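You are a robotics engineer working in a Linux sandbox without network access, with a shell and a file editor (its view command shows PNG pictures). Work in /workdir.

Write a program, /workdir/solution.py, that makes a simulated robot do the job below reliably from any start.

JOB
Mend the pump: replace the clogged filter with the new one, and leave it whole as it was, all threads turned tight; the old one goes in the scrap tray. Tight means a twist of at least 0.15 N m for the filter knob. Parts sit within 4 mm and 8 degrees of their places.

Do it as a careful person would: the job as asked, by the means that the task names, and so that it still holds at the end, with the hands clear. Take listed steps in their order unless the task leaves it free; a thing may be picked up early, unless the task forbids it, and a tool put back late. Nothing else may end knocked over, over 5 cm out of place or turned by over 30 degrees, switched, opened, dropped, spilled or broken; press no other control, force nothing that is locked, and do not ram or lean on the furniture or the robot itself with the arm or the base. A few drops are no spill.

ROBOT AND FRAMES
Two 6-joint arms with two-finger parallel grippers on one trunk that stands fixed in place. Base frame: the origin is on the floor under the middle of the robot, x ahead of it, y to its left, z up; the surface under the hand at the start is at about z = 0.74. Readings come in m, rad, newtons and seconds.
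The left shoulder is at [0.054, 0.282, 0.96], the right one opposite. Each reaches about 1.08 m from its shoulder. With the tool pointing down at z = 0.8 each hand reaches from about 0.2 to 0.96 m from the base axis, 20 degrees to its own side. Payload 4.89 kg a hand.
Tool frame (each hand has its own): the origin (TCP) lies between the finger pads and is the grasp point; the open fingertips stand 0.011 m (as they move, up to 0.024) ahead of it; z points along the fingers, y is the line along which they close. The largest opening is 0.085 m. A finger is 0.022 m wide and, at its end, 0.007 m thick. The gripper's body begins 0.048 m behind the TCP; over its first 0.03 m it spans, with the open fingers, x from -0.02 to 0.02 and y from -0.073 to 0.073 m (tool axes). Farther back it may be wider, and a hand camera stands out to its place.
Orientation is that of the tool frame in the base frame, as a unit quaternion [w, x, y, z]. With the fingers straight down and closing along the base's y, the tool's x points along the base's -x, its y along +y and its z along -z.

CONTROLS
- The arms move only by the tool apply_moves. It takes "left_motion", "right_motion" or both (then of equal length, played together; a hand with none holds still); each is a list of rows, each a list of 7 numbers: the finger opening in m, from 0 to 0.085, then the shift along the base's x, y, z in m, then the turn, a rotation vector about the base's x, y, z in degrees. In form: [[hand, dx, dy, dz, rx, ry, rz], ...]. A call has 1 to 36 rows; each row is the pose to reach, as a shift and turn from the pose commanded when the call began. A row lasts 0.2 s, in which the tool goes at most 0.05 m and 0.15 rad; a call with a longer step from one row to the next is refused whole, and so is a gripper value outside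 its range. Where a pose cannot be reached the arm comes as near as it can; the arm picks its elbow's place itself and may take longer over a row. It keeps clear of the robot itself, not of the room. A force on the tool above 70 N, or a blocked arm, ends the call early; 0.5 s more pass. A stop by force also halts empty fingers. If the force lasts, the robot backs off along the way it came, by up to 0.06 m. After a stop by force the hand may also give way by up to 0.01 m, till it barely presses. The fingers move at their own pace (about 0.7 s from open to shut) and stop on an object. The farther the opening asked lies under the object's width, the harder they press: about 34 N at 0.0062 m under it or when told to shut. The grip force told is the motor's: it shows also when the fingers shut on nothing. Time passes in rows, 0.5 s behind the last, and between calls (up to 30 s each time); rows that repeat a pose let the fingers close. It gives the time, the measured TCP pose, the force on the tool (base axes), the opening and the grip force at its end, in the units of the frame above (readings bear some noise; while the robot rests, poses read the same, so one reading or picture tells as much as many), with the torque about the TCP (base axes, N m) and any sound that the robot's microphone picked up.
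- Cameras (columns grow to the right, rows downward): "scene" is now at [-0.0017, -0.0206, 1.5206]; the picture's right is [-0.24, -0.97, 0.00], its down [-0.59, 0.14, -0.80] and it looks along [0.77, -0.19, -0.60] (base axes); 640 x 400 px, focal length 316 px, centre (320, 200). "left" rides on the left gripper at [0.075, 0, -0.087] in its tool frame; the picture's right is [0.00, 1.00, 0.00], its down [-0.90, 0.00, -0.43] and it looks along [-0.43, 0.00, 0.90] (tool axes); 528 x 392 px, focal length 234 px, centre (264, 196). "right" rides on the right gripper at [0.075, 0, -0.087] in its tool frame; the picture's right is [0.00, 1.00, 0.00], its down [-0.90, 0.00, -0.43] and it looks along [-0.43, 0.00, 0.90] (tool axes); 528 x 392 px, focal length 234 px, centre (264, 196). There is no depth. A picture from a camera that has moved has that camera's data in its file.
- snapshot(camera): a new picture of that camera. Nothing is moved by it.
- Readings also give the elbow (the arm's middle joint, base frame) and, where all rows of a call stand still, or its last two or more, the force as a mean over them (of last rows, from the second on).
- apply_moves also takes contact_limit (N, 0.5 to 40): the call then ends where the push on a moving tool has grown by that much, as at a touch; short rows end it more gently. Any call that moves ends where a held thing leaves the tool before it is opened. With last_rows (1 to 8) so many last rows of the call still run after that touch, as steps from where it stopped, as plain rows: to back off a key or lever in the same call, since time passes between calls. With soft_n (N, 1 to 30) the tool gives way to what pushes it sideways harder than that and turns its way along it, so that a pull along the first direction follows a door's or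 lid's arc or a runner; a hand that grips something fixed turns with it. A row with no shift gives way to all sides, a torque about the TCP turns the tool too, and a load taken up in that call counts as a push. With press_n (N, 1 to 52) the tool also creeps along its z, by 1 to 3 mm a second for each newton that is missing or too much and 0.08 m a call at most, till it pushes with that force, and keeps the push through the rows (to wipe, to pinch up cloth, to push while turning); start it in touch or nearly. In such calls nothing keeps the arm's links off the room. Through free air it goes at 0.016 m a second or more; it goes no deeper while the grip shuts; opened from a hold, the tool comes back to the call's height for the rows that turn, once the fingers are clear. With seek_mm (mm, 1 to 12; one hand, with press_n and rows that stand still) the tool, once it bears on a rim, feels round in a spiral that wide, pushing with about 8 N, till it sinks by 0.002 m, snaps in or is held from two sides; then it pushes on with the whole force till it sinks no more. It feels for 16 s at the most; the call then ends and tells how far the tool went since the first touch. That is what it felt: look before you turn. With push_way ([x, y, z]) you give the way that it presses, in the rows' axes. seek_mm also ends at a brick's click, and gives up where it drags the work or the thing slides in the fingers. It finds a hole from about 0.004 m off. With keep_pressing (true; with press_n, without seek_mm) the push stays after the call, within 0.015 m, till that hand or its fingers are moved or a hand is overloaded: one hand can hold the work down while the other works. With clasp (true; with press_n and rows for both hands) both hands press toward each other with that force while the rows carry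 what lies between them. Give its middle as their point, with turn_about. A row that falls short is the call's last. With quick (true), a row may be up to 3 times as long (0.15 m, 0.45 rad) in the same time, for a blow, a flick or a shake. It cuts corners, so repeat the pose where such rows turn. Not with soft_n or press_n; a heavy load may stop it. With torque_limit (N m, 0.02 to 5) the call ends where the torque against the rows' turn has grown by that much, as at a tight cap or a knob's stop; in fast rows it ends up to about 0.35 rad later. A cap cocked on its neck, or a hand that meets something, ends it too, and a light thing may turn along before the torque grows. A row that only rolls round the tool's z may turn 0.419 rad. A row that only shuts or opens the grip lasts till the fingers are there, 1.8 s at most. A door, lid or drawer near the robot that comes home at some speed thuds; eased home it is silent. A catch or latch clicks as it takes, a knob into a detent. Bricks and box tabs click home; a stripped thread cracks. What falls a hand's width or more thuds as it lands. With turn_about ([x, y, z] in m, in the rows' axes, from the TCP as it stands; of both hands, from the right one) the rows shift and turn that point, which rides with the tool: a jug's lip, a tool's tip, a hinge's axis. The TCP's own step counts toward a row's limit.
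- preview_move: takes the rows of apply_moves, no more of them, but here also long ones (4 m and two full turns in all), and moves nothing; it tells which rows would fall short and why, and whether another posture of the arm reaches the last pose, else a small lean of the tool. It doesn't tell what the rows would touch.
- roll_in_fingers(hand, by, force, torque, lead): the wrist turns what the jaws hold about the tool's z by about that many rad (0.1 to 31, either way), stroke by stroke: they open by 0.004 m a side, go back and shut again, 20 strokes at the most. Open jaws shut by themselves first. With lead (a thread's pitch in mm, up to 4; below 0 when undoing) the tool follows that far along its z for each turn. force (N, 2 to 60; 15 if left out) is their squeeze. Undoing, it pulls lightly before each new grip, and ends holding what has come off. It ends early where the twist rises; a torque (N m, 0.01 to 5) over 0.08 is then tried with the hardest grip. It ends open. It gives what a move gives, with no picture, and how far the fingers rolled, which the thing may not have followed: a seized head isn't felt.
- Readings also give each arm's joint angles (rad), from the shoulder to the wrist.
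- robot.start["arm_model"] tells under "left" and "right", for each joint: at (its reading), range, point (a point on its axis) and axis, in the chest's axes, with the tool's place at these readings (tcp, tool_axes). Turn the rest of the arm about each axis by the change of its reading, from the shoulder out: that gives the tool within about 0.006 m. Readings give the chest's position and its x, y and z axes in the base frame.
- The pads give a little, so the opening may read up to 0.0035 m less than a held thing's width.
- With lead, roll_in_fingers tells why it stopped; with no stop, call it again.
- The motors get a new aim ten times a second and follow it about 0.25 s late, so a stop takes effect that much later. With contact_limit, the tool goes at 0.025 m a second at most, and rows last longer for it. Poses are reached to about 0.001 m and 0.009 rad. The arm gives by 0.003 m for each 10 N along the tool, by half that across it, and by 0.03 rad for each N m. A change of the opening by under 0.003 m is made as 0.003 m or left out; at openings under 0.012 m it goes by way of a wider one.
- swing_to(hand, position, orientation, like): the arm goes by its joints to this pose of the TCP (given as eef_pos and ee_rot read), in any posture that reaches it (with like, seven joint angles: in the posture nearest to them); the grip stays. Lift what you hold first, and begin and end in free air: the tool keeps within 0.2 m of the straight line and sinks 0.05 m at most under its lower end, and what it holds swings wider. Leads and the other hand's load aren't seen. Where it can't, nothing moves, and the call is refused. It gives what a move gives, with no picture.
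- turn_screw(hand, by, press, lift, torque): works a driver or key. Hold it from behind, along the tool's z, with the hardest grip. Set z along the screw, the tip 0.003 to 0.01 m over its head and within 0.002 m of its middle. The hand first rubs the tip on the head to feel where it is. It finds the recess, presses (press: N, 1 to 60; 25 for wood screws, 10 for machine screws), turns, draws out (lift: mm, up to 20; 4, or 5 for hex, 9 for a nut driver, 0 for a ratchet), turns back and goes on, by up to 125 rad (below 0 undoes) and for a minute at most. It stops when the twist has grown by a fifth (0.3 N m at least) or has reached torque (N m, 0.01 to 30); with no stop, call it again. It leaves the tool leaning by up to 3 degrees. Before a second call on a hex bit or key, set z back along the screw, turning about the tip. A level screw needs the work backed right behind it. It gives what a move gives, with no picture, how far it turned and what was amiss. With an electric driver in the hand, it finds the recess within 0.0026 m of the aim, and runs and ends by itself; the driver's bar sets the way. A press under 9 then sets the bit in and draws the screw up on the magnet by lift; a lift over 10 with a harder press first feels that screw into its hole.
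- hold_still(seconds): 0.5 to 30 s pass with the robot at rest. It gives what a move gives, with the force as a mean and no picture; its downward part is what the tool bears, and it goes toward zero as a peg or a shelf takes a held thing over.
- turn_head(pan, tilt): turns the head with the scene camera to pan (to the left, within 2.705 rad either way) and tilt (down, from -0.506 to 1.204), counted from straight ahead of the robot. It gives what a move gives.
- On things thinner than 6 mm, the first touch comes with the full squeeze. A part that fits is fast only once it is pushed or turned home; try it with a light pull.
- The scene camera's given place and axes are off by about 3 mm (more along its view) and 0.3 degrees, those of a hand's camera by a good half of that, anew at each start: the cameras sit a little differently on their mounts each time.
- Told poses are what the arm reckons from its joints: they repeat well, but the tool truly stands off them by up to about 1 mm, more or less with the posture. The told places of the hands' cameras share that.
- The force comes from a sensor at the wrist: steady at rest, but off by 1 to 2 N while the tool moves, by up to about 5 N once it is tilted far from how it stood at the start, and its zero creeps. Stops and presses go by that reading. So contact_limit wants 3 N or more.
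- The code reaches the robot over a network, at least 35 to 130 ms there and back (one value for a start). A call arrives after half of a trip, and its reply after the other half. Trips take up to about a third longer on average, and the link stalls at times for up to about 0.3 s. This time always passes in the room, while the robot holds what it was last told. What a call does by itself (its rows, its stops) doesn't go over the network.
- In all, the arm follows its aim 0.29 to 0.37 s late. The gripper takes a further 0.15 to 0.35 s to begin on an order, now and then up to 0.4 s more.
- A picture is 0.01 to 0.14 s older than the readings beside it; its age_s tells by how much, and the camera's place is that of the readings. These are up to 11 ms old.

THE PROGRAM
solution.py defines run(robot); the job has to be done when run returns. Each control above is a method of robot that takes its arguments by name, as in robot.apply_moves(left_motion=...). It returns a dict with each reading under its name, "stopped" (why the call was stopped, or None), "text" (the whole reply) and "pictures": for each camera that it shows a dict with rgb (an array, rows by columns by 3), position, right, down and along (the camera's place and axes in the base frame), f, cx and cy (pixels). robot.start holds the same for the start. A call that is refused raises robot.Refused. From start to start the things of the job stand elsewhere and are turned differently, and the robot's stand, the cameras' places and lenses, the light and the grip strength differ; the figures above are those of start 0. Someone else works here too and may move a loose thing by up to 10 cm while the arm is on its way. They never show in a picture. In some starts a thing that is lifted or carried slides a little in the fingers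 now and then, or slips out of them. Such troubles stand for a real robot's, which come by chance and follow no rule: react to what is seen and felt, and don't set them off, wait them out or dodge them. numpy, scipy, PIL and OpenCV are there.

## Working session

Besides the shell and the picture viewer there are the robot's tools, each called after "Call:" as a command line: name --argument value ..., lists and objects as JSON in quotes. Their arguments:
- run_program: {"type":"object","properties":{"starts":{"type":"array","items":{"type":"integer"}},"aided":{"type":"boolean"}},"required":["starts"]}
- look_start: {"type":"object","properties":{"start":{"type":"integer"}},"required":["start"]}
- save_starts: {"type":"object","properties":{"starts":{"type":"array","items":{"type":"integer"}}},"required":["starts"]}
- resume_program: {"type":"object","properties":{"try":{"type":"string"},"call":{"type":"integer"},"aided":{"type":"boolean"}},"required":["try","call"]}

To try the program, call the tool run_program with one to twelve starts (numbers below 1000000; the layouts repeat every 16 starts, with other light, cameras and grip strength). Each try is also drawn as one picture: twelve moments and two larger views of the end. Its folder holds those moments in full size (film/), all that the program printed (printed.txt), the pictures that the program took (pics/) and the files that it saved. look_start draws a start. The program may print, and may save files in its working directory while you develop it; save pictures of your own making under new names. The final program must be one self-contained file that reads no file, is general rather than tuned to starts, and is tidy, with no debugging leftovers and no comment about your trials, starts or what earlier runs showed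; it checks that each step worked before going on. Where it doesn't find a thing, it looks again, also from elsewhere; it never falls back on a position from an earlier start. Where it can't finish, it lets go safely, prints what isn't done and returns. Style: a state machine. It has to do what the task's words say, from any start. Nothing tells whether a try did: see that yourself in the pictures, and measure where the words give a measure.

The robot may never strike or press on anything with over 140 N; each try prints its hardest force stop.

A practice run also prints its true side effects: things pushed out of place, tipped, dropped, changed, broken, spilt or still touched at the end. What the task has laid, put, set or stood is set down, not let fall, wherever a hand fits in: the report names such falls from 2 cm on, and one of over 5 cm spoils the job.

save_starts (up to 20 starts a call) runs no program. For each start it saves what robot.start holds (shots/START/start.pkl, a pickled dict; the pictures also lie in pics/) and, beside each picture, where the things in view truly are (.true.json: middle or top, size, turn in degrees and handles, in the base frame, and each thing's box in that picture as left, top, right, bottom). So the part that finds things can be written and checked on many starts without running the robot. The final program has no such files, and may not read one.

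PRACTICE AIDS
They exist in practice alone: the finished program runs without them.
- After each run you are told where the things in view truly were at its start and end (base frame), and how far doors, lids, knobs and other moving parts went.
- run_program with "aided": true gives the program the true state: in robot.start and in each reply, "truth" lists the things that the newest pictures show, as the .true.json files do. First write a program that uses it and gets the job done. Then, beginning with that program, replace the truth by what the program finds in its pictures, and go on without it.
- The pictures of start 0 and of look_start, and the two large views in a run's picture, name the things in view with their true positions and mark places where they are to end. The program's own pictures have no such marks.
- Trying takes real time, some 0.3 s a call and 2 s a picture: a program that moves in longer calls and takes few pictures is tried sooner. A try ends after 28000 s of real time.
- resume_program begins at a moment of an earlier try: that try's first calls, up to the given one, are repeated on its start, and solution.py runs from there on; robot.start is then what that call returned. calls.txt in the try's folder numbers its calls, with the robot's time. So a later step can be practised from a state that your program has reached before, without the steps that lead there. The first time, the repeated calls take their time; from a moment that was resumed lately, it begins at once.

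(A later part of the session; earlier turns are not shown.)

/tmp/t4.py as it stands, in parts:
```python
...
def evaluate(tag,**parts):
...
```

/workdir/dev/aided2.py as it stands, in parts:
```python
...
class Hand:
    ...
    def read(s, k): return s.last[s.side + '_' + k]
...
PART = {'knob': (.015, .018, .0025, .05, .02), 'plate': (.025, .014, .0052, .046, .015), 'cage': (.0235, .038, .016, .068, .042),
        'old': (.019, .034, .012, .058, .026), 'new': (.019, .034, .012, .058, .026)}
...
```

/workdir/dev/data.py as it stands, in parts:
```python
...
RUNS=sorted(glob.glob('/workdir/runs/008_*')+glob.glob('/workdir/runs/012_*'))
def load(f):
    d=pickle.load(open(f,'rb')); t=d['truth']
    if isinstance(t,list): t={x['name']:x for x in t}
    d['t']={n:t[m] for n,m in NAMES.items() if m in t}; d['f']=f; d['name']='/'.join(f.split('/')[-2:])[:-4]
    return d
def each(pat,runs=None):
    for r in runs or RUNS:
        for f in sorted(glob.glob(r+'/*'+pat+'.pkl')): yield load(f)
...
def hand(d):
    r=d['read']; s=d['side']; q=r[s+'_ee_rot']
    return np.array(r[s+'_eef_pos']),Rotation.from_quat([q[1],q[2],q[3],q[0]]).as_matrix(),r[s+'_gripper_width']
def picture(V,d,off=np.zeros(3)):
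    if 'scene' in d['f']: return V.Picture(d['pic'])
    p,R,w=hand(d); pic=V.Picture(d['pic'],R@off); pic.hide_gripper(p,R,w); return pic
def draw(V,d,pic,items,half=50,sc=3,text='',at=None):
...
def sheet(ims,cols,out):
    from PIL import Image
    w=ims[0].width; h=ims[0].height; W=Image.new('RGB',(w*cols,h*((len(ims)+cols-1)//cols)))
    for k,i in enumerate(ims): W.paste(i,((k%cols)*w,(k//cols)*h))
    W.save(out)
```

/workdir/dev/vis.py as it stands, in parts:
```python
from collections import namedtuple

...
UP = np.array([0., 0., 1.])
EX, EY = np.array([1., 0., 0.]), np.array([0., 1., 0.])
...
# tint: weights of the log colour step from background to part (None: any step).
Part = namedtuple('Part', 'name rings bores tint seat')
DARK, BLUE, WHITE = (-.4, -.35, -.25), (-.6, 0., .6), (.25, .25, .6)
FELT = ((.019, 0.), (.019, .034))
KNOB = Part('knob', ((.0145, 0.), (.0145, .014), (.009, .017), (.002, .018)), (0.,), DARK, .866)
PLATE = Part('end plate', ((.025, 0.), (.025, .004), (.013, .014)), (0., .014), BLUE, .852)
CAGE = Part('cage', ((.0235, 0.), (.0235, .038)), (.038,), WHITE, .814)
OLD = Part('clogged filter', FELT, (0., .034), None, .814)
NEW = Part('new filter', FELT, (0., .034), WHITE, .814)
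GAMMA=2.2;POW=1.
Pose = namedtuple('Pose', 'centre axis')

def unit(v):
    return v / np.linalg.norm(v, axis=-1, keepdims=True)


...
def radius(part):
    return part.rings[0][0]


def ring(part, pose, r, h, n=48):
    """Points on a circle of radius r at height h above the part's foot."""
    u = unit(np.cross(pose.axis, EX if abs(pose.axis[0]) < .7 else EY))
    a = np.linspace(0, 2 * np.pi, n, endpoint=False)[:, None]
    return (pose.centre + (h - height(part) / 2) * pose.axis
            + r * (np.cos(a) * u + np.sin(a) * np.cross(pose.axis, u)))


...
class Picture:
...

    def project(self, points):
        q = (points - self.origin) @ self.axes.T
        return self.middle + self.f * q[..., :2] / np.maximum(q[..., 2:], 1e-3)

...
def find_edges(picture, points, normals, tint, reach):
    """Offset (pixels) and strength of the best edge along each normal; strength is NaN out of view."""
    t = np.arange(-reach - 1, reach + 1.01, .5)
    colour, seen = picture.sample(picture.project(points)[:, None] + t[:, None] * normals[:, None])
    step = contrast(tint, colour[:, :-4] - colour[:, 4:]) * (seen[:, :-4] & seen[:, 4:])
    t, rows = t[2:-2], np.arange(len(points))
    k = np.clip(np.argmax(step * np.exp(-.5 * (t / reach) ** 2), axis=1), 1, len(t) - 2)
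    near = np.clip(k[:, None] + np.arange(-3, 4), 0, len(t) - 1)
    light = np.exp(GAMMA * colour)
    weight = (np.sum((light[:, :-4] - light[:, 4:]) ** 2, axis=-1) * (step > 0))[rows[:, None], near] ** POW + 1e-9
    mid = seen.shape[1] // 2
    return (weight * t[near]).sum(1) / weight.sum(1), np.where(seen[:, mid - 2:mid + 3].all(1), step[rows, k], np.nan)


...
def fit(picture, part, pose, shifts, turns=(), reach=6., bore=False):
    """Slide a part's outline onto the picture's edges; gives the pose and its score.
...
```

```bash
cd /workdir; python - <<'E'
s=open('dev/vis.py').read()
s=s.replace("((.0145, 0.), (.0145, .014), (.009, .017), (.002, .018))","((.0153, 0.), (.0155, .0125), (.01, .0165), (.002, .018))")
s=s.replace("((.025, 0.), (.025, .004), (.013, .014))","((.0248, 0.), (.025, .001), (.025, .004), (.013, .014))")
s=s.replace("'name rings bores tint seat')","'name rings bores tint seat squash', defaults=(1.,))")
s=s.replace("""    u = unit(np.cross(pose.axis, EX if abs(pose.axis[0]) < .7 else EY))
""","""    u = unit(np.cross(pose.axis, EY if abs(pose.axis[1]) < .7 else EX))
""").replace("np.cos(a) * u + np.sin(a) * np.cross(pose.axis, u)","np.cos(a) * u + part.squash * np.sin(a) * np.cross(pose.axis, u)")
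s=s.replace("light = np.exp(GAMMA * colour)","light = np.exp(2.2 * colour)").replace(" ** POW","").replace("GAMMA=2.2;POW=1.\n","").replace("return part.rings[0][0]","return part.rings[1][0]")
s=s.replace("""    def project(self, points):""","""    def seen_from(self, position, frame):
        \"\"\"The same picture, with the camera placed in another frame.\"\"\"
        other = copy.copy(self)
        other.origin, other.axes = (self.origin - position) @ frame, self.axes @ frame
        return other

    def project(self, points):""").replace("from collections","import copy\nfrom collections")
open('dev/vis.py','w').write(s)
E
cat > /tmp/t6.py <<'E'
import sys; sys.path.insert(0,'/tmp')
from t4 import *
cal=evaluate('base'); pickle.dump(cal,open('/tmp/cal.pkl','wb'))
DOWN=np.diag([-1.,1,-1]); PART=dict(knob=KNOB,plate=PLATE,cage=CAGE,old=OLD,new=NEW); ims=[]; A={}
for run in RUNS:
    ref=None
    for d in each('',[run]):
        tag=d['name'].split('/')[1][4:].split('_')
        if len(tag)!=2 or tag[0] not in PART or tag[1] not in('grip','lifted','carried','over','blocked'): continue
        n=tag[0]; side,off,_=cal[run]; pic=picture(V,d,off*(d['side']==side)); p,R,w=hand(d); F=R@DOWN; ph=pic.seen_from(p,F)
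        part=PART[n]._replace(squash=min(1,(w+.001)/.038)) if n in('old','new') else PART[n]
        true=(np.array(d['t'][n]['centre'])-p)@F
        if tag[1]=='grip':
            ref,s0=fit(ph,part,Pose(true,UP@F),[.005*EX@F,.005*EY@F],reach=5,bore=n!='knob'); t0=true
            base,s1=fit(ph,part,ref,[.002*EX,.001*EY,.002*UP],[.05*EY],reach=5,bore=n!='knob')
            A.setdefault(n+'0',[]).append([*(ref.centre-true)[:2]*1e3,ref.centre[1]*1e3,s0,s1]); continue
        pose,s=fit(ph,part,ref,[.002*EX,.001*EY,.002*UP],[.05*EY],reach=5,bore=n!='knob')
        dd=(pose.centre-base.centre)*1e3; tl=np.degrees(pose.axis[0]-base.axis[0])
        A.setdefault(n,[]).append([*dd,tl,s])
        if np.abs(dd[:2]).max()>.6 or abs(dd[2])>1 or abs(tl)>2 or s<.5 or np.linalg.norm(true-t0)>.002:
            print(d['name'],dd,'%.1f %.2f'%(tl,s),'true',(true-t0)*1e3,d['t'][n]['tilt']); ims.append(draw(V,d,ph,[(part,pose)],60,2,'%s %.1f %.2f'%(dd,tl,s)))
np.set_printoptions(precision=2)
for n,a in A.items(): a=np.array(a); print(n,len(a),np.median(a,0),a.std(0),a.min(0))
sheet(ims[:28],7,'/workdir/m1.png')
E
python /tmp/t6.py 2>&1 | grep -v Warn
```

```text
base pump,off [ 0.1  0.0  0.3  0.3  0.3]
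 p.surve:[ 0.6  1.1]0.95 p.pump0:[ 0.2 -0.1]0.93 p.above:[-0.1  0.4]0.95 p.pre:[-0.3  0.0]0.92 p.near:[-0.0 -0.2]0.97 k.pump0:[ 0.1 -1.4]0.67 k.pre:[ 0.5  1.6]0.78 k.above:[ 0.1  0.2]0.92 k.near:[ 0.4  1.1]0.86 c.above:[-0.0  0.4]0.95 c.pre:[-0.3 -0.1]0.90 c.near:[-0.1 -0.1]0.95 o.above:[ 0.0 -0.4]0.93 o.pre:[-0.2 -0.2]0.87 n.surve:[ 0.5 -1.5]0.98 n.above:[ 0.2 -0.2]0.97 n.near:[-0.0 -0.3]0.97 n.pre:[-0.2 -0.3]0.94
008_start1/008_knob_lifted [ 0.8  0.1 -0.6] 1.0 0.58 true [-0.1  0.0 -0.2] 1
008_start1/009_knob_carried [ 1.2  0.4 -1.3] 1.2 0.85 true [-0.4 -0.2  0.3] 1
008_start1/014_plate_lifted [-0.6 -0.3  1.1] 0.8 0.75 true [ 0.4  0.0  0.1] 0
008_start1/015_plate_carried [-0.7 -0.2  1.3] 0.2 0.98 true [ 0.0 -0.2  0.1] 0
008_start1/059_knob_over [ 0.5 -0.6 -1.4] -0.0 0.71 true [-0.3  0.1 -0.3] 0
008_start11/014_plate_lifted [-0.7  0.0  0.5] 1.0 0.86 true [-1.2  0.0 -0.3] 0
008_start11/015_plate_carried [-0.8 -0.4  0.5] 0.1 0.95 true [-1.6 -0.4 -0.3] 0
008_start11/026_old_lifted [-2.3  0.8  1.5] 1.8 0.26 true [ 0.1 -0.1 -7.7] 2
008_start11/027_old_carried [-1.8  0.8  1.6] 2.1 0.27 true [  -9.9  -34.6 -124.5] 180
008_start14/009_knob_carried [ 2.1  0.1 -1.2] 2.1 0.74 true [ 0.3 -0.6  0.6] 2
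008_start5/025_plate_lifted [ 1.2  0.1  0.2] 2.4 0.75 true [ 0.3  0.0 -0.1] 0
008_start5/026_plate_carried [-0.3 -0.8  0.8] 0.1 0.97 true [-0.2  0.1  0.0] 0
008_start5/061_plate_lifted [-1.2  0.1  1.1] 0.4 0.93 true [ 0.0  0.0 -0.2] 0
008_start5/070_knob_over [ 0.4 -0.8 -2.0] 1.0 0.81 true [-0.5 -0.0 -0.8] 0
012_start10/009_knob_carried [ 0.8 -0.1  0.0] -0.6 0.87 true [ 0.1 -0.4  0.5] 1
012_start10/016_plate_carried [ 1.9  0.1 -1.5] 1.3 0.91 true [ 0.7  0.3 -0.4] 0
012_start10/039_plate_over [-1.0 -0.4  0.9] -0.1 0.81 true [-0.6  0.1 -0.4] 0
012_start10/047_knob_over [ 0.6 -0.7 -0.4] 0.4 0.79 true [ 0.2 -0.4  0.5] 0
012_start11/009_knob_carried [-0.3 -0.7 -0.1] 0.1 0.75 true [ 0.3 -0.2  0.2] 2
012_start11/021_old_lifted [-0.1 -0.6  0.5] 0.9 0.83 true [ 0.3 -0.1  0.1] 0
012_start11/029_new_lifted [-0.3  0.2  0.7] -0.2 0.35 true [ 0.5  1.0 -0.2] 0
012_start12/008_knob_lifted [ 1.3  0.2 -1.1] 1.2 0.80 true [ 0.1 -0.0  0.1] 1
012_start12/009_knob_carried [ 0.5  0.8 -2.2] 1.8 0.84 true [-0.6  0.3 -0.6] 2
012_start12/015_plate_carried [ 0.0 -0.9  0.8] 0.2 0.98 true [-0.3  0.1 -0.0] 0
012_start12/034_new_lifted [-0.5 -0.1  0.8] 0.2 0.36 true [ 0.2 -0.0  0.8] 0
012_start12/036_new_blocked [-0.1  0.3  0.2] 0.1 0.48 true [-0.2  0.4 -0.2] 0
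012_start12/051_plate_lifted [-0.8 -0.1  0.8] 0.5 0.95 true [ 0.3  0.0 -0.4] 0
012_start12/053_plate_blocked [-1.4 -0.0  1.1] -0.1 0.89 true [-0.2  0.6  0.6] 0
012_start13/014_plate_lifted [-0.9 -0.3  0.7] 1.3 0.73 true [ 0.4 -0.4 -1.0] 0
012_start13/015_plate_carried [-1.0 -0.4  2.1] 0.6 0.98 true [ 0.3  0.3  0.4] 1
012_start13/044_cage_over [-0.7  0.3 -0.1] 0.6 0.78 true [-0.5  0.6 -0.6] 0
012_start13/059_knob_lifted [ 0.6 -0.2 -0.5] 0.0 0.84 true [ 0.4 -0.0 -0.3] 0
012_start13/060_knob_over [ 1.5 -0.6 -1.9] 1.6 0.83 true [ 0.5 -0.3 -0.2] 0
012_start14/008_knob_lifted [ 0.7  0.2 -0.3] -0.1 0.70 true [ 0.2  0.1 -0.0] 1
012_start3/008_knob_lifted [ 0.6 -0.0  0.0] 0.1 0.66 true [ 0.4  0.2  0.1] 1
012_start3/015_plate_carried [-0.9  0.2  0.6] 0.8 0.98 true [-0.1 -0.1  0.4] 0
012_start3/043_new_lifted [-0.6  0.0  0.8] -1.5 0.19 true [-0.9  0.0  0.6] 0
012_start3/044_new_over [-0.7  0.2  0.7] -0.0 0.51 true [-0.5 -0.3  0.0] 0
012_start3/045_new_blocked [-1.0  0.1  0.7] -0.0 0.55 true [-0.7  0.2  0.3] 0
012_start3/065_plate_blocked [-0.6 -0.3  0.3] -0.7 0.92 true [ 0.7  0.2  0.4] 0
012_start3/073_knob_over [ 0.5 -0.1 -1.3] 0.7 0.85 true [-0.1 -0.1 -0.2] 0
012_start4/008_knob_lifted [ 0.8  0.3 -0.5] 0.3 0.79 true [ 0.3  0.1  0.1] 1
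012_start4/009_knob_carried [ 0.1 -0.8 -0.6] 1.4 0.80 true [ 0.2 -0.5  0.2] 1
012_start6/009_knob_carried [-0.7 -0.7 -0.8] 0.2 0.85 true [ 0.2 -0.2  0.0] 0
012_start6/033_old_lifted [ 0.1  0.2  0.7] 2.2 0.81 true [ 0.1  0.2 -0.0] 0
012_start6/034_old_carried [-0.1  0.1  0.3] 2.1 0.95 true [-0.1 -0.3 -0.1] 0
012_start6/058_plate_lifted [-0.9  0.2  1.2] 0.7 0.94 true [-0.3  0.1  0.1] 0
012_start6/059_plate_over [-0.7  0.3  0.4] 1.0 0.94 true [-0.2 -0.1  0.2] 0
012_start7/009_knob_carried [ 1.6 -0.7 -0.0] 0.7 0.85 true [ 0.4 -0.3  0.1] 2
012_start7/015_plate_carried [-1.0  0.2  0.8] 0.2 0.98 true [-0.1  0.6 -0.1] 0
012_start7/051_plate_lifted [-0.9 -0.0  0.5] 0.4 0.93 true [ 0.0  0.1 -0.3] 0
012_start8/009_knob_carried [ 1.6  0.6 -0.4] 1.6 0.84 true [-0.1 -0.3 -0.1] 1
012_start8/014_plate_lifted [ 1.3 -0.4 -0.8] 1.1 0.83 true [-0.9 -0.0  0.7] 0
012_start8/015_plate_lifted [ 1.7 -0.3 -1.0] 1.7 0.88 true [-0.6 -0.0  0.2] 0
012_start8/030_new_over [-0.9  0.0  0.9] -0.2 0.53 true [-0.7  0.3  0.8] 0
012_start8/039_plate_lifted [ 1.9 -0.1 -1.9] 1.5 0.92 true [ 0.5  0.0  0.1] 0
012_start8/040_plate_over [ 1.8 -0.4 -1.5] 2.0 0.89 true [-0.1  0.1  0.5] 0
012_start8/047_knob_lifted [-0.3 -0.2  0.9] -2.2 0.90 true [ 0.2 -0.4  0.1] 0
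012_start9/008_knob_lifted [ 2.0  0.4 -1.3] 1.0 0.72 true [ 0.1  0.4  0.4] 2
012_start9/009_knob_carried [ 2.1  0.4 -2.0] 1.9 0.82 true [ 0.7  1.4 -0.2] 2
012_start9/016_plate_carried [ 1.8  0.2 -1.8] 1.8 0.94 true [-0.3  0.6 -0.4] 0
012_start9/030_new_over [-1.2 -1.3  2.0] -2.0 0.49 true [ 0.7 -0.2 -0.7] 0
012_start9/031_new_blocked [-1.4 -1.1  2.8] -0.2 0.54 true [ 0.4 -0.1 -0.1] 3
012_start9/046_knob_lifted [-1.2 -0.3  0.5] -1.1 0.81 true [-0.7  0.2 -0.1] 0
knob0 29 [ 0.77 -0.06 -0.02  0.72  0.75] [ 0.52  0.45  0.38  0.12  0.12] [-0.07 -1.10 -0.95  0.43  0.45]
knob 55 [ 0.24 -0.10 -0.38  0.07  0.84] [ 0.68  0.36  0.65  0.98  0.07] [-1.17 -0.80 -2.15 -2.25  0.58]
plate0 27 [-0.35  0.06  0.04  0.90  0.92] [ 0.44  0.44  0.38  0.05  0.05] [-1.16 -0.64 -0.62  0.80  0.79]
plate 58 [-0.33 -0.14  0.50  0.50  0.89] [ 0.78  0.26  0.77  0.57  0.08] [-1.37 -0.86 -1.88 -0.69  0.70]
cage0 15 [-0.28  0.04  0.25  0.84  0.87] [ 0.49  0.44  0.45  0.11  0.11] [-0.91 -0.45 -0.60  0.67  0.69]
cage 31 [ 0.01 -0.02 -0.04  0.55  0.78] [ 0.24  0.20  0.30  0.46  0.11] [-0.66 -0.27 -0.49 -0.19  0.58]
old0 13 [ 0.01  0.60  0.46  0.75  0.83] [ 0.85  0.90  0.69  0.07  0.04] [-1.25 -1.90 -1.18  0.58  0.75]
old 26 [ 0.03  0.10  0.00  0.88  0.88] [ 0.57  0.35  0.55  0.54  0.17] [-2.26 -0.62 -0.62 -0.18  0.26]
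new0 13 [-0.13  0.21  0.02  0.75  0.83] [ 0.50  0.98  0.92  0.14  0.10] [-1.40 -0.64 -0.43  0.40  0.66]
new 31 [-0.26 -0.02  0.48  0.01  0.62] [ 0.37  0.35  0.64  0.48  0.17] [-1.44 -1.28 -0.79 -2.05  0.19]
```

View /workdir/m1.png

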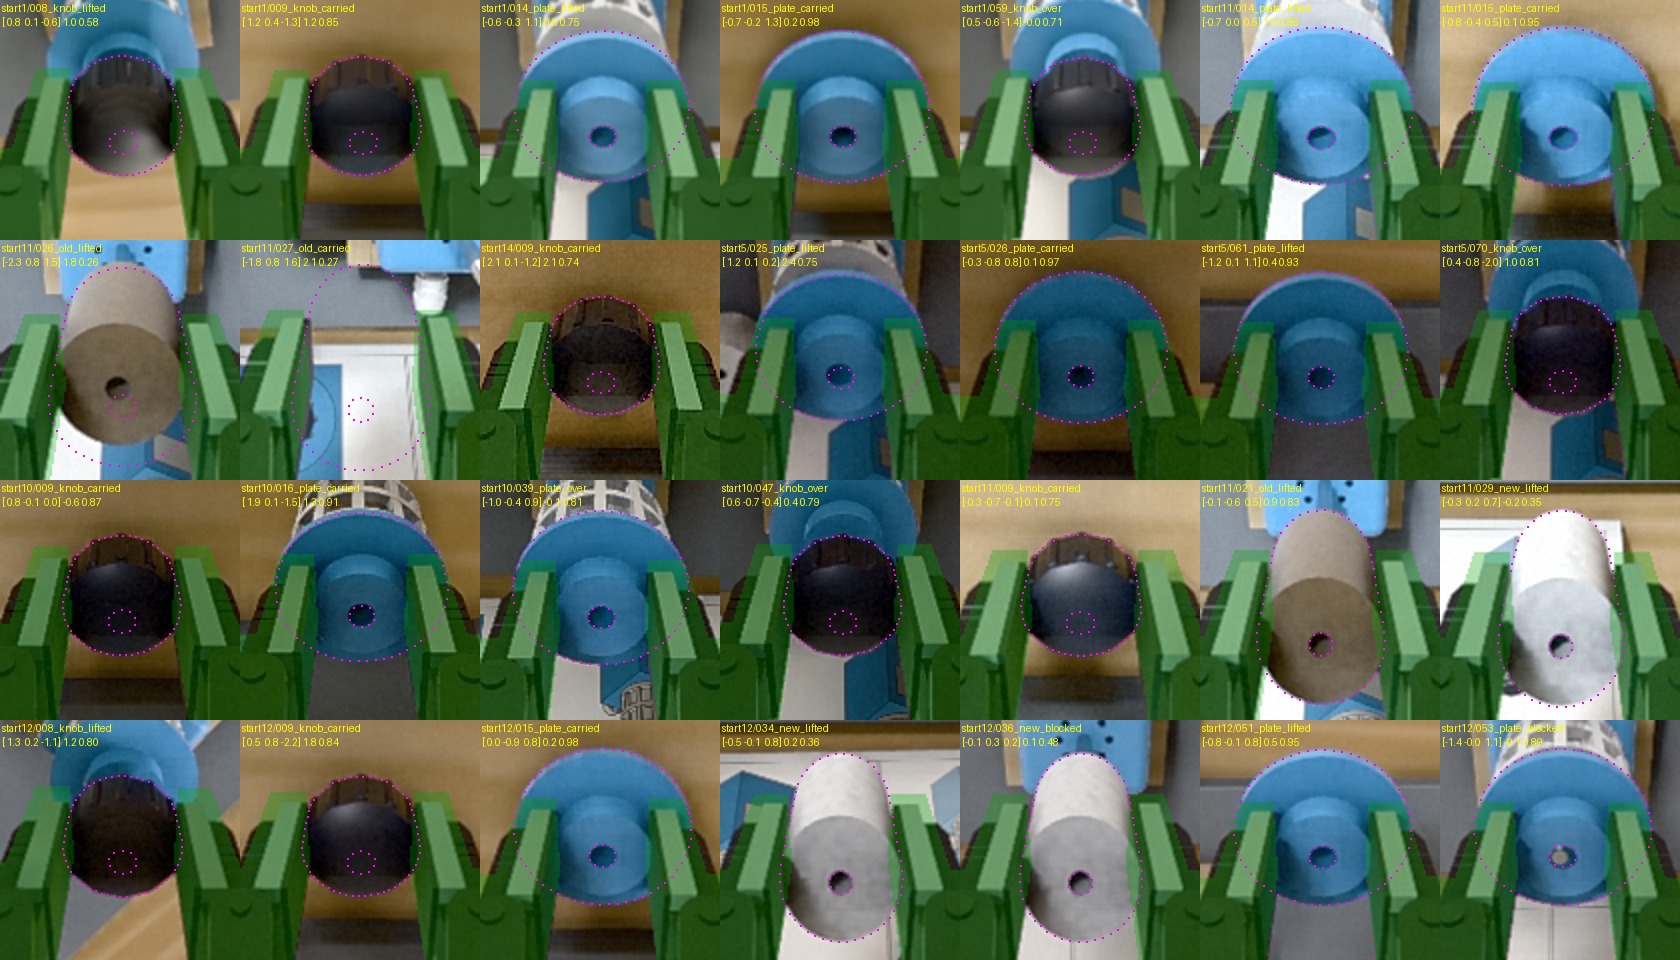

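```bash
cd /workdir; grep -E "plan|gripped|put|down|seek|correct|   t " runs/012_start3/printed.txt | cut -c1-200 | sed -n '1,60p'; grep -hE "^down|^seek" runs/012_start{4,6,7,12,13}/printed.txt | cut -c1-140
```

```text
   t 82.7 ['fingers rolled: -15.533', 'strokes: 6']
   t 145.8 ['fingers rolled: -12.566', 'strokes: 5', 'stopped: it has come off its thread and is still held']
   t 145.8 ['fingers rolled: -12.566', 'strokes: 5', 'stopped: it has come off its thread and is still held']
put knob [ 0.687  -0.0297  0.7671] [ 0.686 -0.03   0.749] 1
plan plate ('right', np.float64(0.0), np.float64(0.0), np.float64(0.02), np.float64(0.032), np.float64(0.135))
gripped plate t 166.5 0.026 38.3 [0.9, 0.6, 0.3]
put plate [0.6852 0.0597 0.7688] [0.686 0.06  0.747] 0
plan cage ('right', np.float64(0.0), np.float64(0.0), np.float64(0.02), np.float64(0.039), np.float64(0.229))
gripped cage t 186.9 0.0468 23.1 [0.1, -0.4, 0.3]
put cage [ 0.6859 -0.1195  0.7772] [ 0.686 -0.12   0.759] 1
plan old ('right', np.float64(0.0), np.float64(0.0), np.float64(0.02), np.float64(0.038), np.float64(0.103))
gripped old t 207.6 0.0288 16.4 [1.4, 2.6, 1.7]
put old [ 0.8515 -0.215   0.7941] [ 0.851 -0.215  0.775] 0
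plan new ('left', np.float64(0.0), np.float64(15.0), np.float64(0.025), np.float64(0.072), np.float64(0.071))
gripped new t 234.0 0.0308 0.7 [-0.2, 0.1, -0.1]
   t 237.2 ['stopped in row 5 (left hand): the held thing left the tool; the commanded pose is now the measured one']
plan new ('left', np.float64(0.0), np.float64(15.0), np.float64(0.025), np.float64(0.072), np.float64(0.071))
gripped new t 254.9 0.0276 6.4 [-0.4, 0.1, -0.1]
correct [-0.002  0.    -0.   ]
down new t 264.1 [ 0.8232 -0.0299  0.8993] [ 0.83  -0.03   0.862] 0 [-0.5, 0.4, 1.0]
   t 272.7 ['stopped in row 2 (left hand): it sank and bears again, or is held from two sides; the commanded pose is now th']
seek new t 272.7 [ 0.8296 -0.0303  0.8522] [ 0.835 -0.03   0.815] [-1.6, 0.0, 0.9]
plan cage ('right', np.float64(0.0), np.float64(0.0), np.float64(0.077), np.float64(0.203), np.float64(0.037))
plan cage ('right', np.float64(0.0), np.float64(0.0), np.float64(0.116), np.float64(0.23), np.float64(0.037))
gripped cage t 292.8 0.0468 25.6 [0.5, -0.3, 0.7]
down cage t 302.2 [ 0.8311 -0.0297  0.8852] [ 0.831 -0.03   0.848] 1 [0.3, -0.3, 0.4]
   t 307.8 ['stopped in row 2 (right hand): it sank and bears again, or is held from two sides; the commanded pose is now t']
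seek cage t 307.8 [ 0.8309 -0.0302  0.8515] [ 0.831 -0.03   0.814] [0.0, 0.5, 1.6]
plan plate ('right', np.float64(0.0), np.float64(0.0), np.float64(0.073), np.float64(0.111), np.float64(0.039))
gripped plate t 318.4 0.026 38.2 [0.5, 0.0, 1.0]
down plate t 326.9 [ 0.831  -0.03    0.8865] [ 0.832 -0.03   0.858] 0 [0.0, 0.1, 0.6]
seek plate t 344.6 [ 0.8278 -0.0299  0.8808] [ 0.828 -0.03   0.852] [1.6, -2.1, 6.4]
plan knob ('right', np.float64(0.0), np.float64(0.0), np.float64(0.063), np.float64(0.161), np.float64(0.04))
gripped knob t 355.5 0.03 35.4 [0.5, -0.4, 3.3]
correct [ 0.001 -0.001 -0.   ]
down knob t 363.8 [ 0.831  -0.0302  0.894 ] [ 0.831 -0.03   0.87 ] 0 [0.4, -0.4, 1.3]
down new t 236.8 [0.7811 0.0699 0.8502] [0.781 0.07  0.814] 0 [0.6, 0.2, 1.0]
down plate t 263.0 [0.7811 0.0702 0.8804] [0.78  0.07  0.852] 0 [0.5, -0.5, 1.8]
down knob t 283.0 [0.7806 0.0699 0.8958] [0.781 0.07  0.87 ] 0 [1.3, -0.1, 1.7]
down new t 263.2 [0.8315 0.0199 0.9063] [0.831 0.02  0.87 ] 1 [-0.3, 0.3, 0.0]
seek new t 266.1 [0.8312 0.0202 0.8975] [0.831 0.02  0.862] [0.6, 0.7, 1.4]
down new t 267.2 [0.8312 0.0202 0.8975] [0.831 0.02  0.862] 1 [0.6, 0.1, 1.3]
down new t 268.3 [0.8311 0.0202 0.8975] [0.831 0.02  0.862] 1 [0.4, 0.4, 1.3]
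down cage t 291.1 [0.831  0.0199 0.851 ] [0.83  0.02  0.814] 0 [0.5, 0.4, 1.0]
down plate t 311.3 [0.8315 0.0204 0.8804] [0.832 0.02  0.852] 0 [0.2, -0.1, 0.6]
down knob t 329.6 [0.8305 0.0197 0.8955] [0.831 0.02  0.87 ] 0 [0.4, 0.0, 0.5]
down new t 250.8 [0.7809 0.02   0.8979] [0.781 0.02  0.862] 0 [-0.2, 0.3, 0.5]
seek new t 257.0 [0.7805 0.0205 0.8496] [0.781 0.02  0.814] [-1.1, -0.2, 0.5]
down cage t 280.7 [0.7814 0.0203 0.8512] [0.781 0.02  0.814] 0 [-0.5, 0.3, 0.5]
down plate t 302.3 [0.7819 0.0205 0.8799] [0.782 0.02  0.852] 0 [-0.7, -0.1, 0.7]
down knob t 320.9 [0.7806 0.02   0.896 ] [0.781 0.02  0.87 ] 0 [-1.0, -0.1, -0.1]
down new t 247.4 [0.7812 0.0189 0.9064] [0.781 0.019 0.87 ] 0 [-0.2, -0.1, 0.3]
seek new t 254.9 [0.7804 0.0194 0.8496] [0.781 0.02  0.814] [0.2, -0.2, 0.8]
down cage t 278.4 [0.7811 0.0202 0.8511] [0.78  0.02  0.814] 0 [-0.2, -0.2, 0.9]
down plate t 298.5 [0.7812 0.0204 0.8866] [0.781 0.021 0.858] 0 [0.0, -0.1, 0.2]
seek plate t 316.3 [0.7816 0.0218 0.8805] [0.781 0.022 0.852] [-0.4, -2.4, 5.0]
down knob t 335.2 [0.7802 0.0203 0.8938] [0.781 0.02  0.87 ] 0 [-0.2, -0.6, 0.5]
down new t 248.1 [ 0.781  -0.0304  0.8981] [ 0.781 -0.03   0.862] 0 [0.3, 0.2, 1.0]
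seek new t 271.3 [ 0.7807 -0.0308  0.8474] [ 0.781 -0.03   0.814] [-0.4, 0.6, 0.3]
down cage t 300.6 [ 0.7811 -0.03    0.8509] [ 0.782 -0.03   0.814] 0 [0.2, 0.1, 0.7]
down plate t 321.7 [ 0.7813 -0.0301  0.8808] [ 0.781 -0.03   0.852] 0 [-0.3, 0.3, 0.7]
down knob t 340.4 [ 0.7806 -0.0302  0.8957] [ 0.781 -0.03   0.87 ] 0 [0.1, 0.2, 1.3]
```

```bash
cd /workdir; python - <<'E'
import sys; sys.path.insert(0,'dev')
from data import *
d=load('runs/012_start3/007_knob_grip.pkl'); print(d['read']['text']); print(list(d['read']))
d=load('runs/012_start3/046_new_down.pkl'); print(d['read']['text'][-600:]); print({k:v for k,v in d['pic'].items() if k!='rgb'})
print([ (n,t['centre'],t['size']) for n,t in d['t'].items()], d['truth'].keys())
E
sed -n '/def tighten/,/^    def /p' dev/aided1.py | head -40; grep -n "roll_in" -A12 dev/aided1.py | tail -32
```

```text
t: 145.8
left_eef_pos: [0.5502, 0.3301, 1.0497]
left_ee_rot: [0.0, 0.0, 1.0, 0.0]
left_force: [0.1, 0.1, -0.1]
left_ft_torque: [-0.03, 0.0, 0.02]
left_gripper_width: 0.0853
left_grip_force: 0.1
left_joint angles: [-0.091, -0.002, 0.0, 1.813, 1.81, 1.571, -0.091]
left_elbow: [0.0601, 0.4129, 1.3851]
right_eef_pos: [0.8304, -0.0283, 0.9021]
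right_ee_rot: [0.007, 0.996, -0.085, 0.004]
right_force: [0.4, -0.2, -0.5]
right_ft_torque: [0.05, 0.06, -0.03]
right_gripper_width: 0.03
right_grip_force: 38.9
right_joint angles: [0.319, 1.028, 0.0, 0.634, 1.662, 1.588, -2.651]
right_elbow: [0.4029, -0.2991, 1.179]
chest position: [-0.0001, -0.0, 0.9598]
chest axes: [[1.0, 0.0, 0.0], [0.0, 1.0, 0.0], [0.0, 0.0, 1.0]]
head pan, tilt: [-0.152, 0.721]
fingers rolled: -12.566
strokes: 5
stopped: it has come off its thread and is still held
['stopped', 'text', 't', 'left_eef_pos', 'left_ee_rot', 'left_force', 'left_ft_torque', 'left_gripper_width', 'left_grip_force', 'left_joint angles', 'left_elbow', 'right_eef_pos', 'right_ee_rot', 'right_force', 'right_ft_torque', 'right_gripper_width', 'right_grip_force', 'right_joint angles', 'right_elbow', 'chest position', 'chest axes', 'head pan, tilt', 'fingers rolled', 'strokes']
-0.05]
right_ft_torque: [0.05, 0.01, 0.0]
right_gripper_width: 0.0853
right_grip_force: 0.1
right_joint angles: [-0.213, -0.021, 0.0, 1.831, 1.817, 1.573, -0.211]
right_elbow: [0.0528, -0.4111, 1.385]
left joints allow a turn about the tool's z of: [3.316, -2.618]
the left tool went since the first touch: [-0.0001, 0.0002, -0.023]
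chest position: [-0.0001, -0.0, 0.9598]
chest axes: [[1.0, 0.0, 0.0001], [0.0, 1.0, 0.0], [-0.0001, 0.0, 1.0]]
head pan, tilt: [-0.152, 0.721]
stopped in row 2 (left hand): it sank and bears again, or is held from two sides; the commanded pose is now the measured one
{'position': array([ 0.7355, -0.03  ,  0.9192]), 'right': array([-0.0011,  1.    ,  0.0037]), 'down': array([ 0.7751, -0.0014,  0.6318]), 'along': array([ 0.6318,  0.0035, -0.7751]), 'f': 233.5, 'cx': 264.0, 'cy': 196.0, 'age_s': 0.041}
[('knob', [0.686, -0.03, 0.749], [0.03, 0.03, 0.018]), ('plate', [0.686, 0.06, 0.747], [0.05, 0.05, 0.014]), ('cage', [0.686, -0.12, 0.759], [0.047, 0.047, 0.038]), ('old', [0.852, -0.215, 0.775], [0.038, 0.038, 0.034]), ('new', [0.835, -0.03, 0.832], [0.038, 0.038, 0.034]), ('tray', [0.851, -0.215, 0.765], [0.11, 0.11, 0.022]), ('pump', [0.847, -0.03, 0.813], [0.056, 0.084, 0.117])] dict_keys(['new filter', 'filter cage', 'filter end plate', 'filter knob', 'pump scrap', 'scrap tray', 'bath water pump', 'slate service board', 'pump leaflet', 'clogged filter', 'small yellow t-shirt'])
213:            r = main.take(robot.roll_in_fingers(hand=main.side, by=-31, force=20, lead=-1.0))
214-            if r['stopped']: break
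215-        main.sync(); main.w = .02; G['held'], G['rel'] = 'knob', None; main.snap('knob_grip'); LOG(main, r)
216-        park = lambda k: pump + [-.145, k * .09, -.014]
217-        take_off('knob', park(0), main); take_off('plate', park(1)); take_off('cage', park(-1))
218-        take_off('old', where('tray') * [1, 1, 0] + .758 * UP)
219-        main.snap('mid_scene', 'scene')
220-        put_on('new', .814); put_on('cage', .814); put_on('plate', .852); h = put_on('knob', .866)
221-        for k in range(3):
222:            r = h.take(robot.roll_in_fingers(hand=h.side, by=31, force=20, lead=1.0, torque=.24)); h.sync()
223-            if r['stopped']: break
224-        h.w = .045; h.go(h.p + .035 * UP); h.go(yaw=0); h.snap('end'); h.go(h.p + [-.1, 0, .05]); h.snap('end2')
225-    except StopIteration:
226-        print('gave up')
227-    print({n: (G['truth'][t]['centre'], G['truth'][t]['tilt']) for n, t in NAMES.items()})
```

```bash
cd /workdir; cat > /tmp/t7.py <<'E'
import sys; sys.path.insert(0,'/tmp')
from t4 import *
from PIL import Image
cal=pickle.load(open('/tmp/cal.pkl','rb')); ims=[]
for run in (RUNS[1],RUNS[3],RUNS[10],RUNS[13]):
  side,off,p=cal[run]
  for pat in ('001_survey','pump0','knob_pre','old_above','new_over','knob_over'):
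    for d in list(each(pat,[run]))[:1]:
        pic=picture(V,d,off*(d['side']==side))
        Y,Z=np.meshgrid(np.arange(.035,-.035,-.00025),np.arange(.825,.77,-.00025))
        uv=pic.project(np.stack([np.full_like(Y,p[0]-.028),p[1]+Y,Z],-1)).astype(np.float32)
        im=cv2.remap(d['pic']['rgb'],uv,None,cv2.INTER_CUBIC); im[::40,:6]=255; im[:6,::40]=255
        ims.append(Image.fromarray(im))
sheet(ims,6,'/workdir/m1.png')
E
python /tmp/t7.py 2>&1 | grep -v Warn
```

```text
(no output)
```

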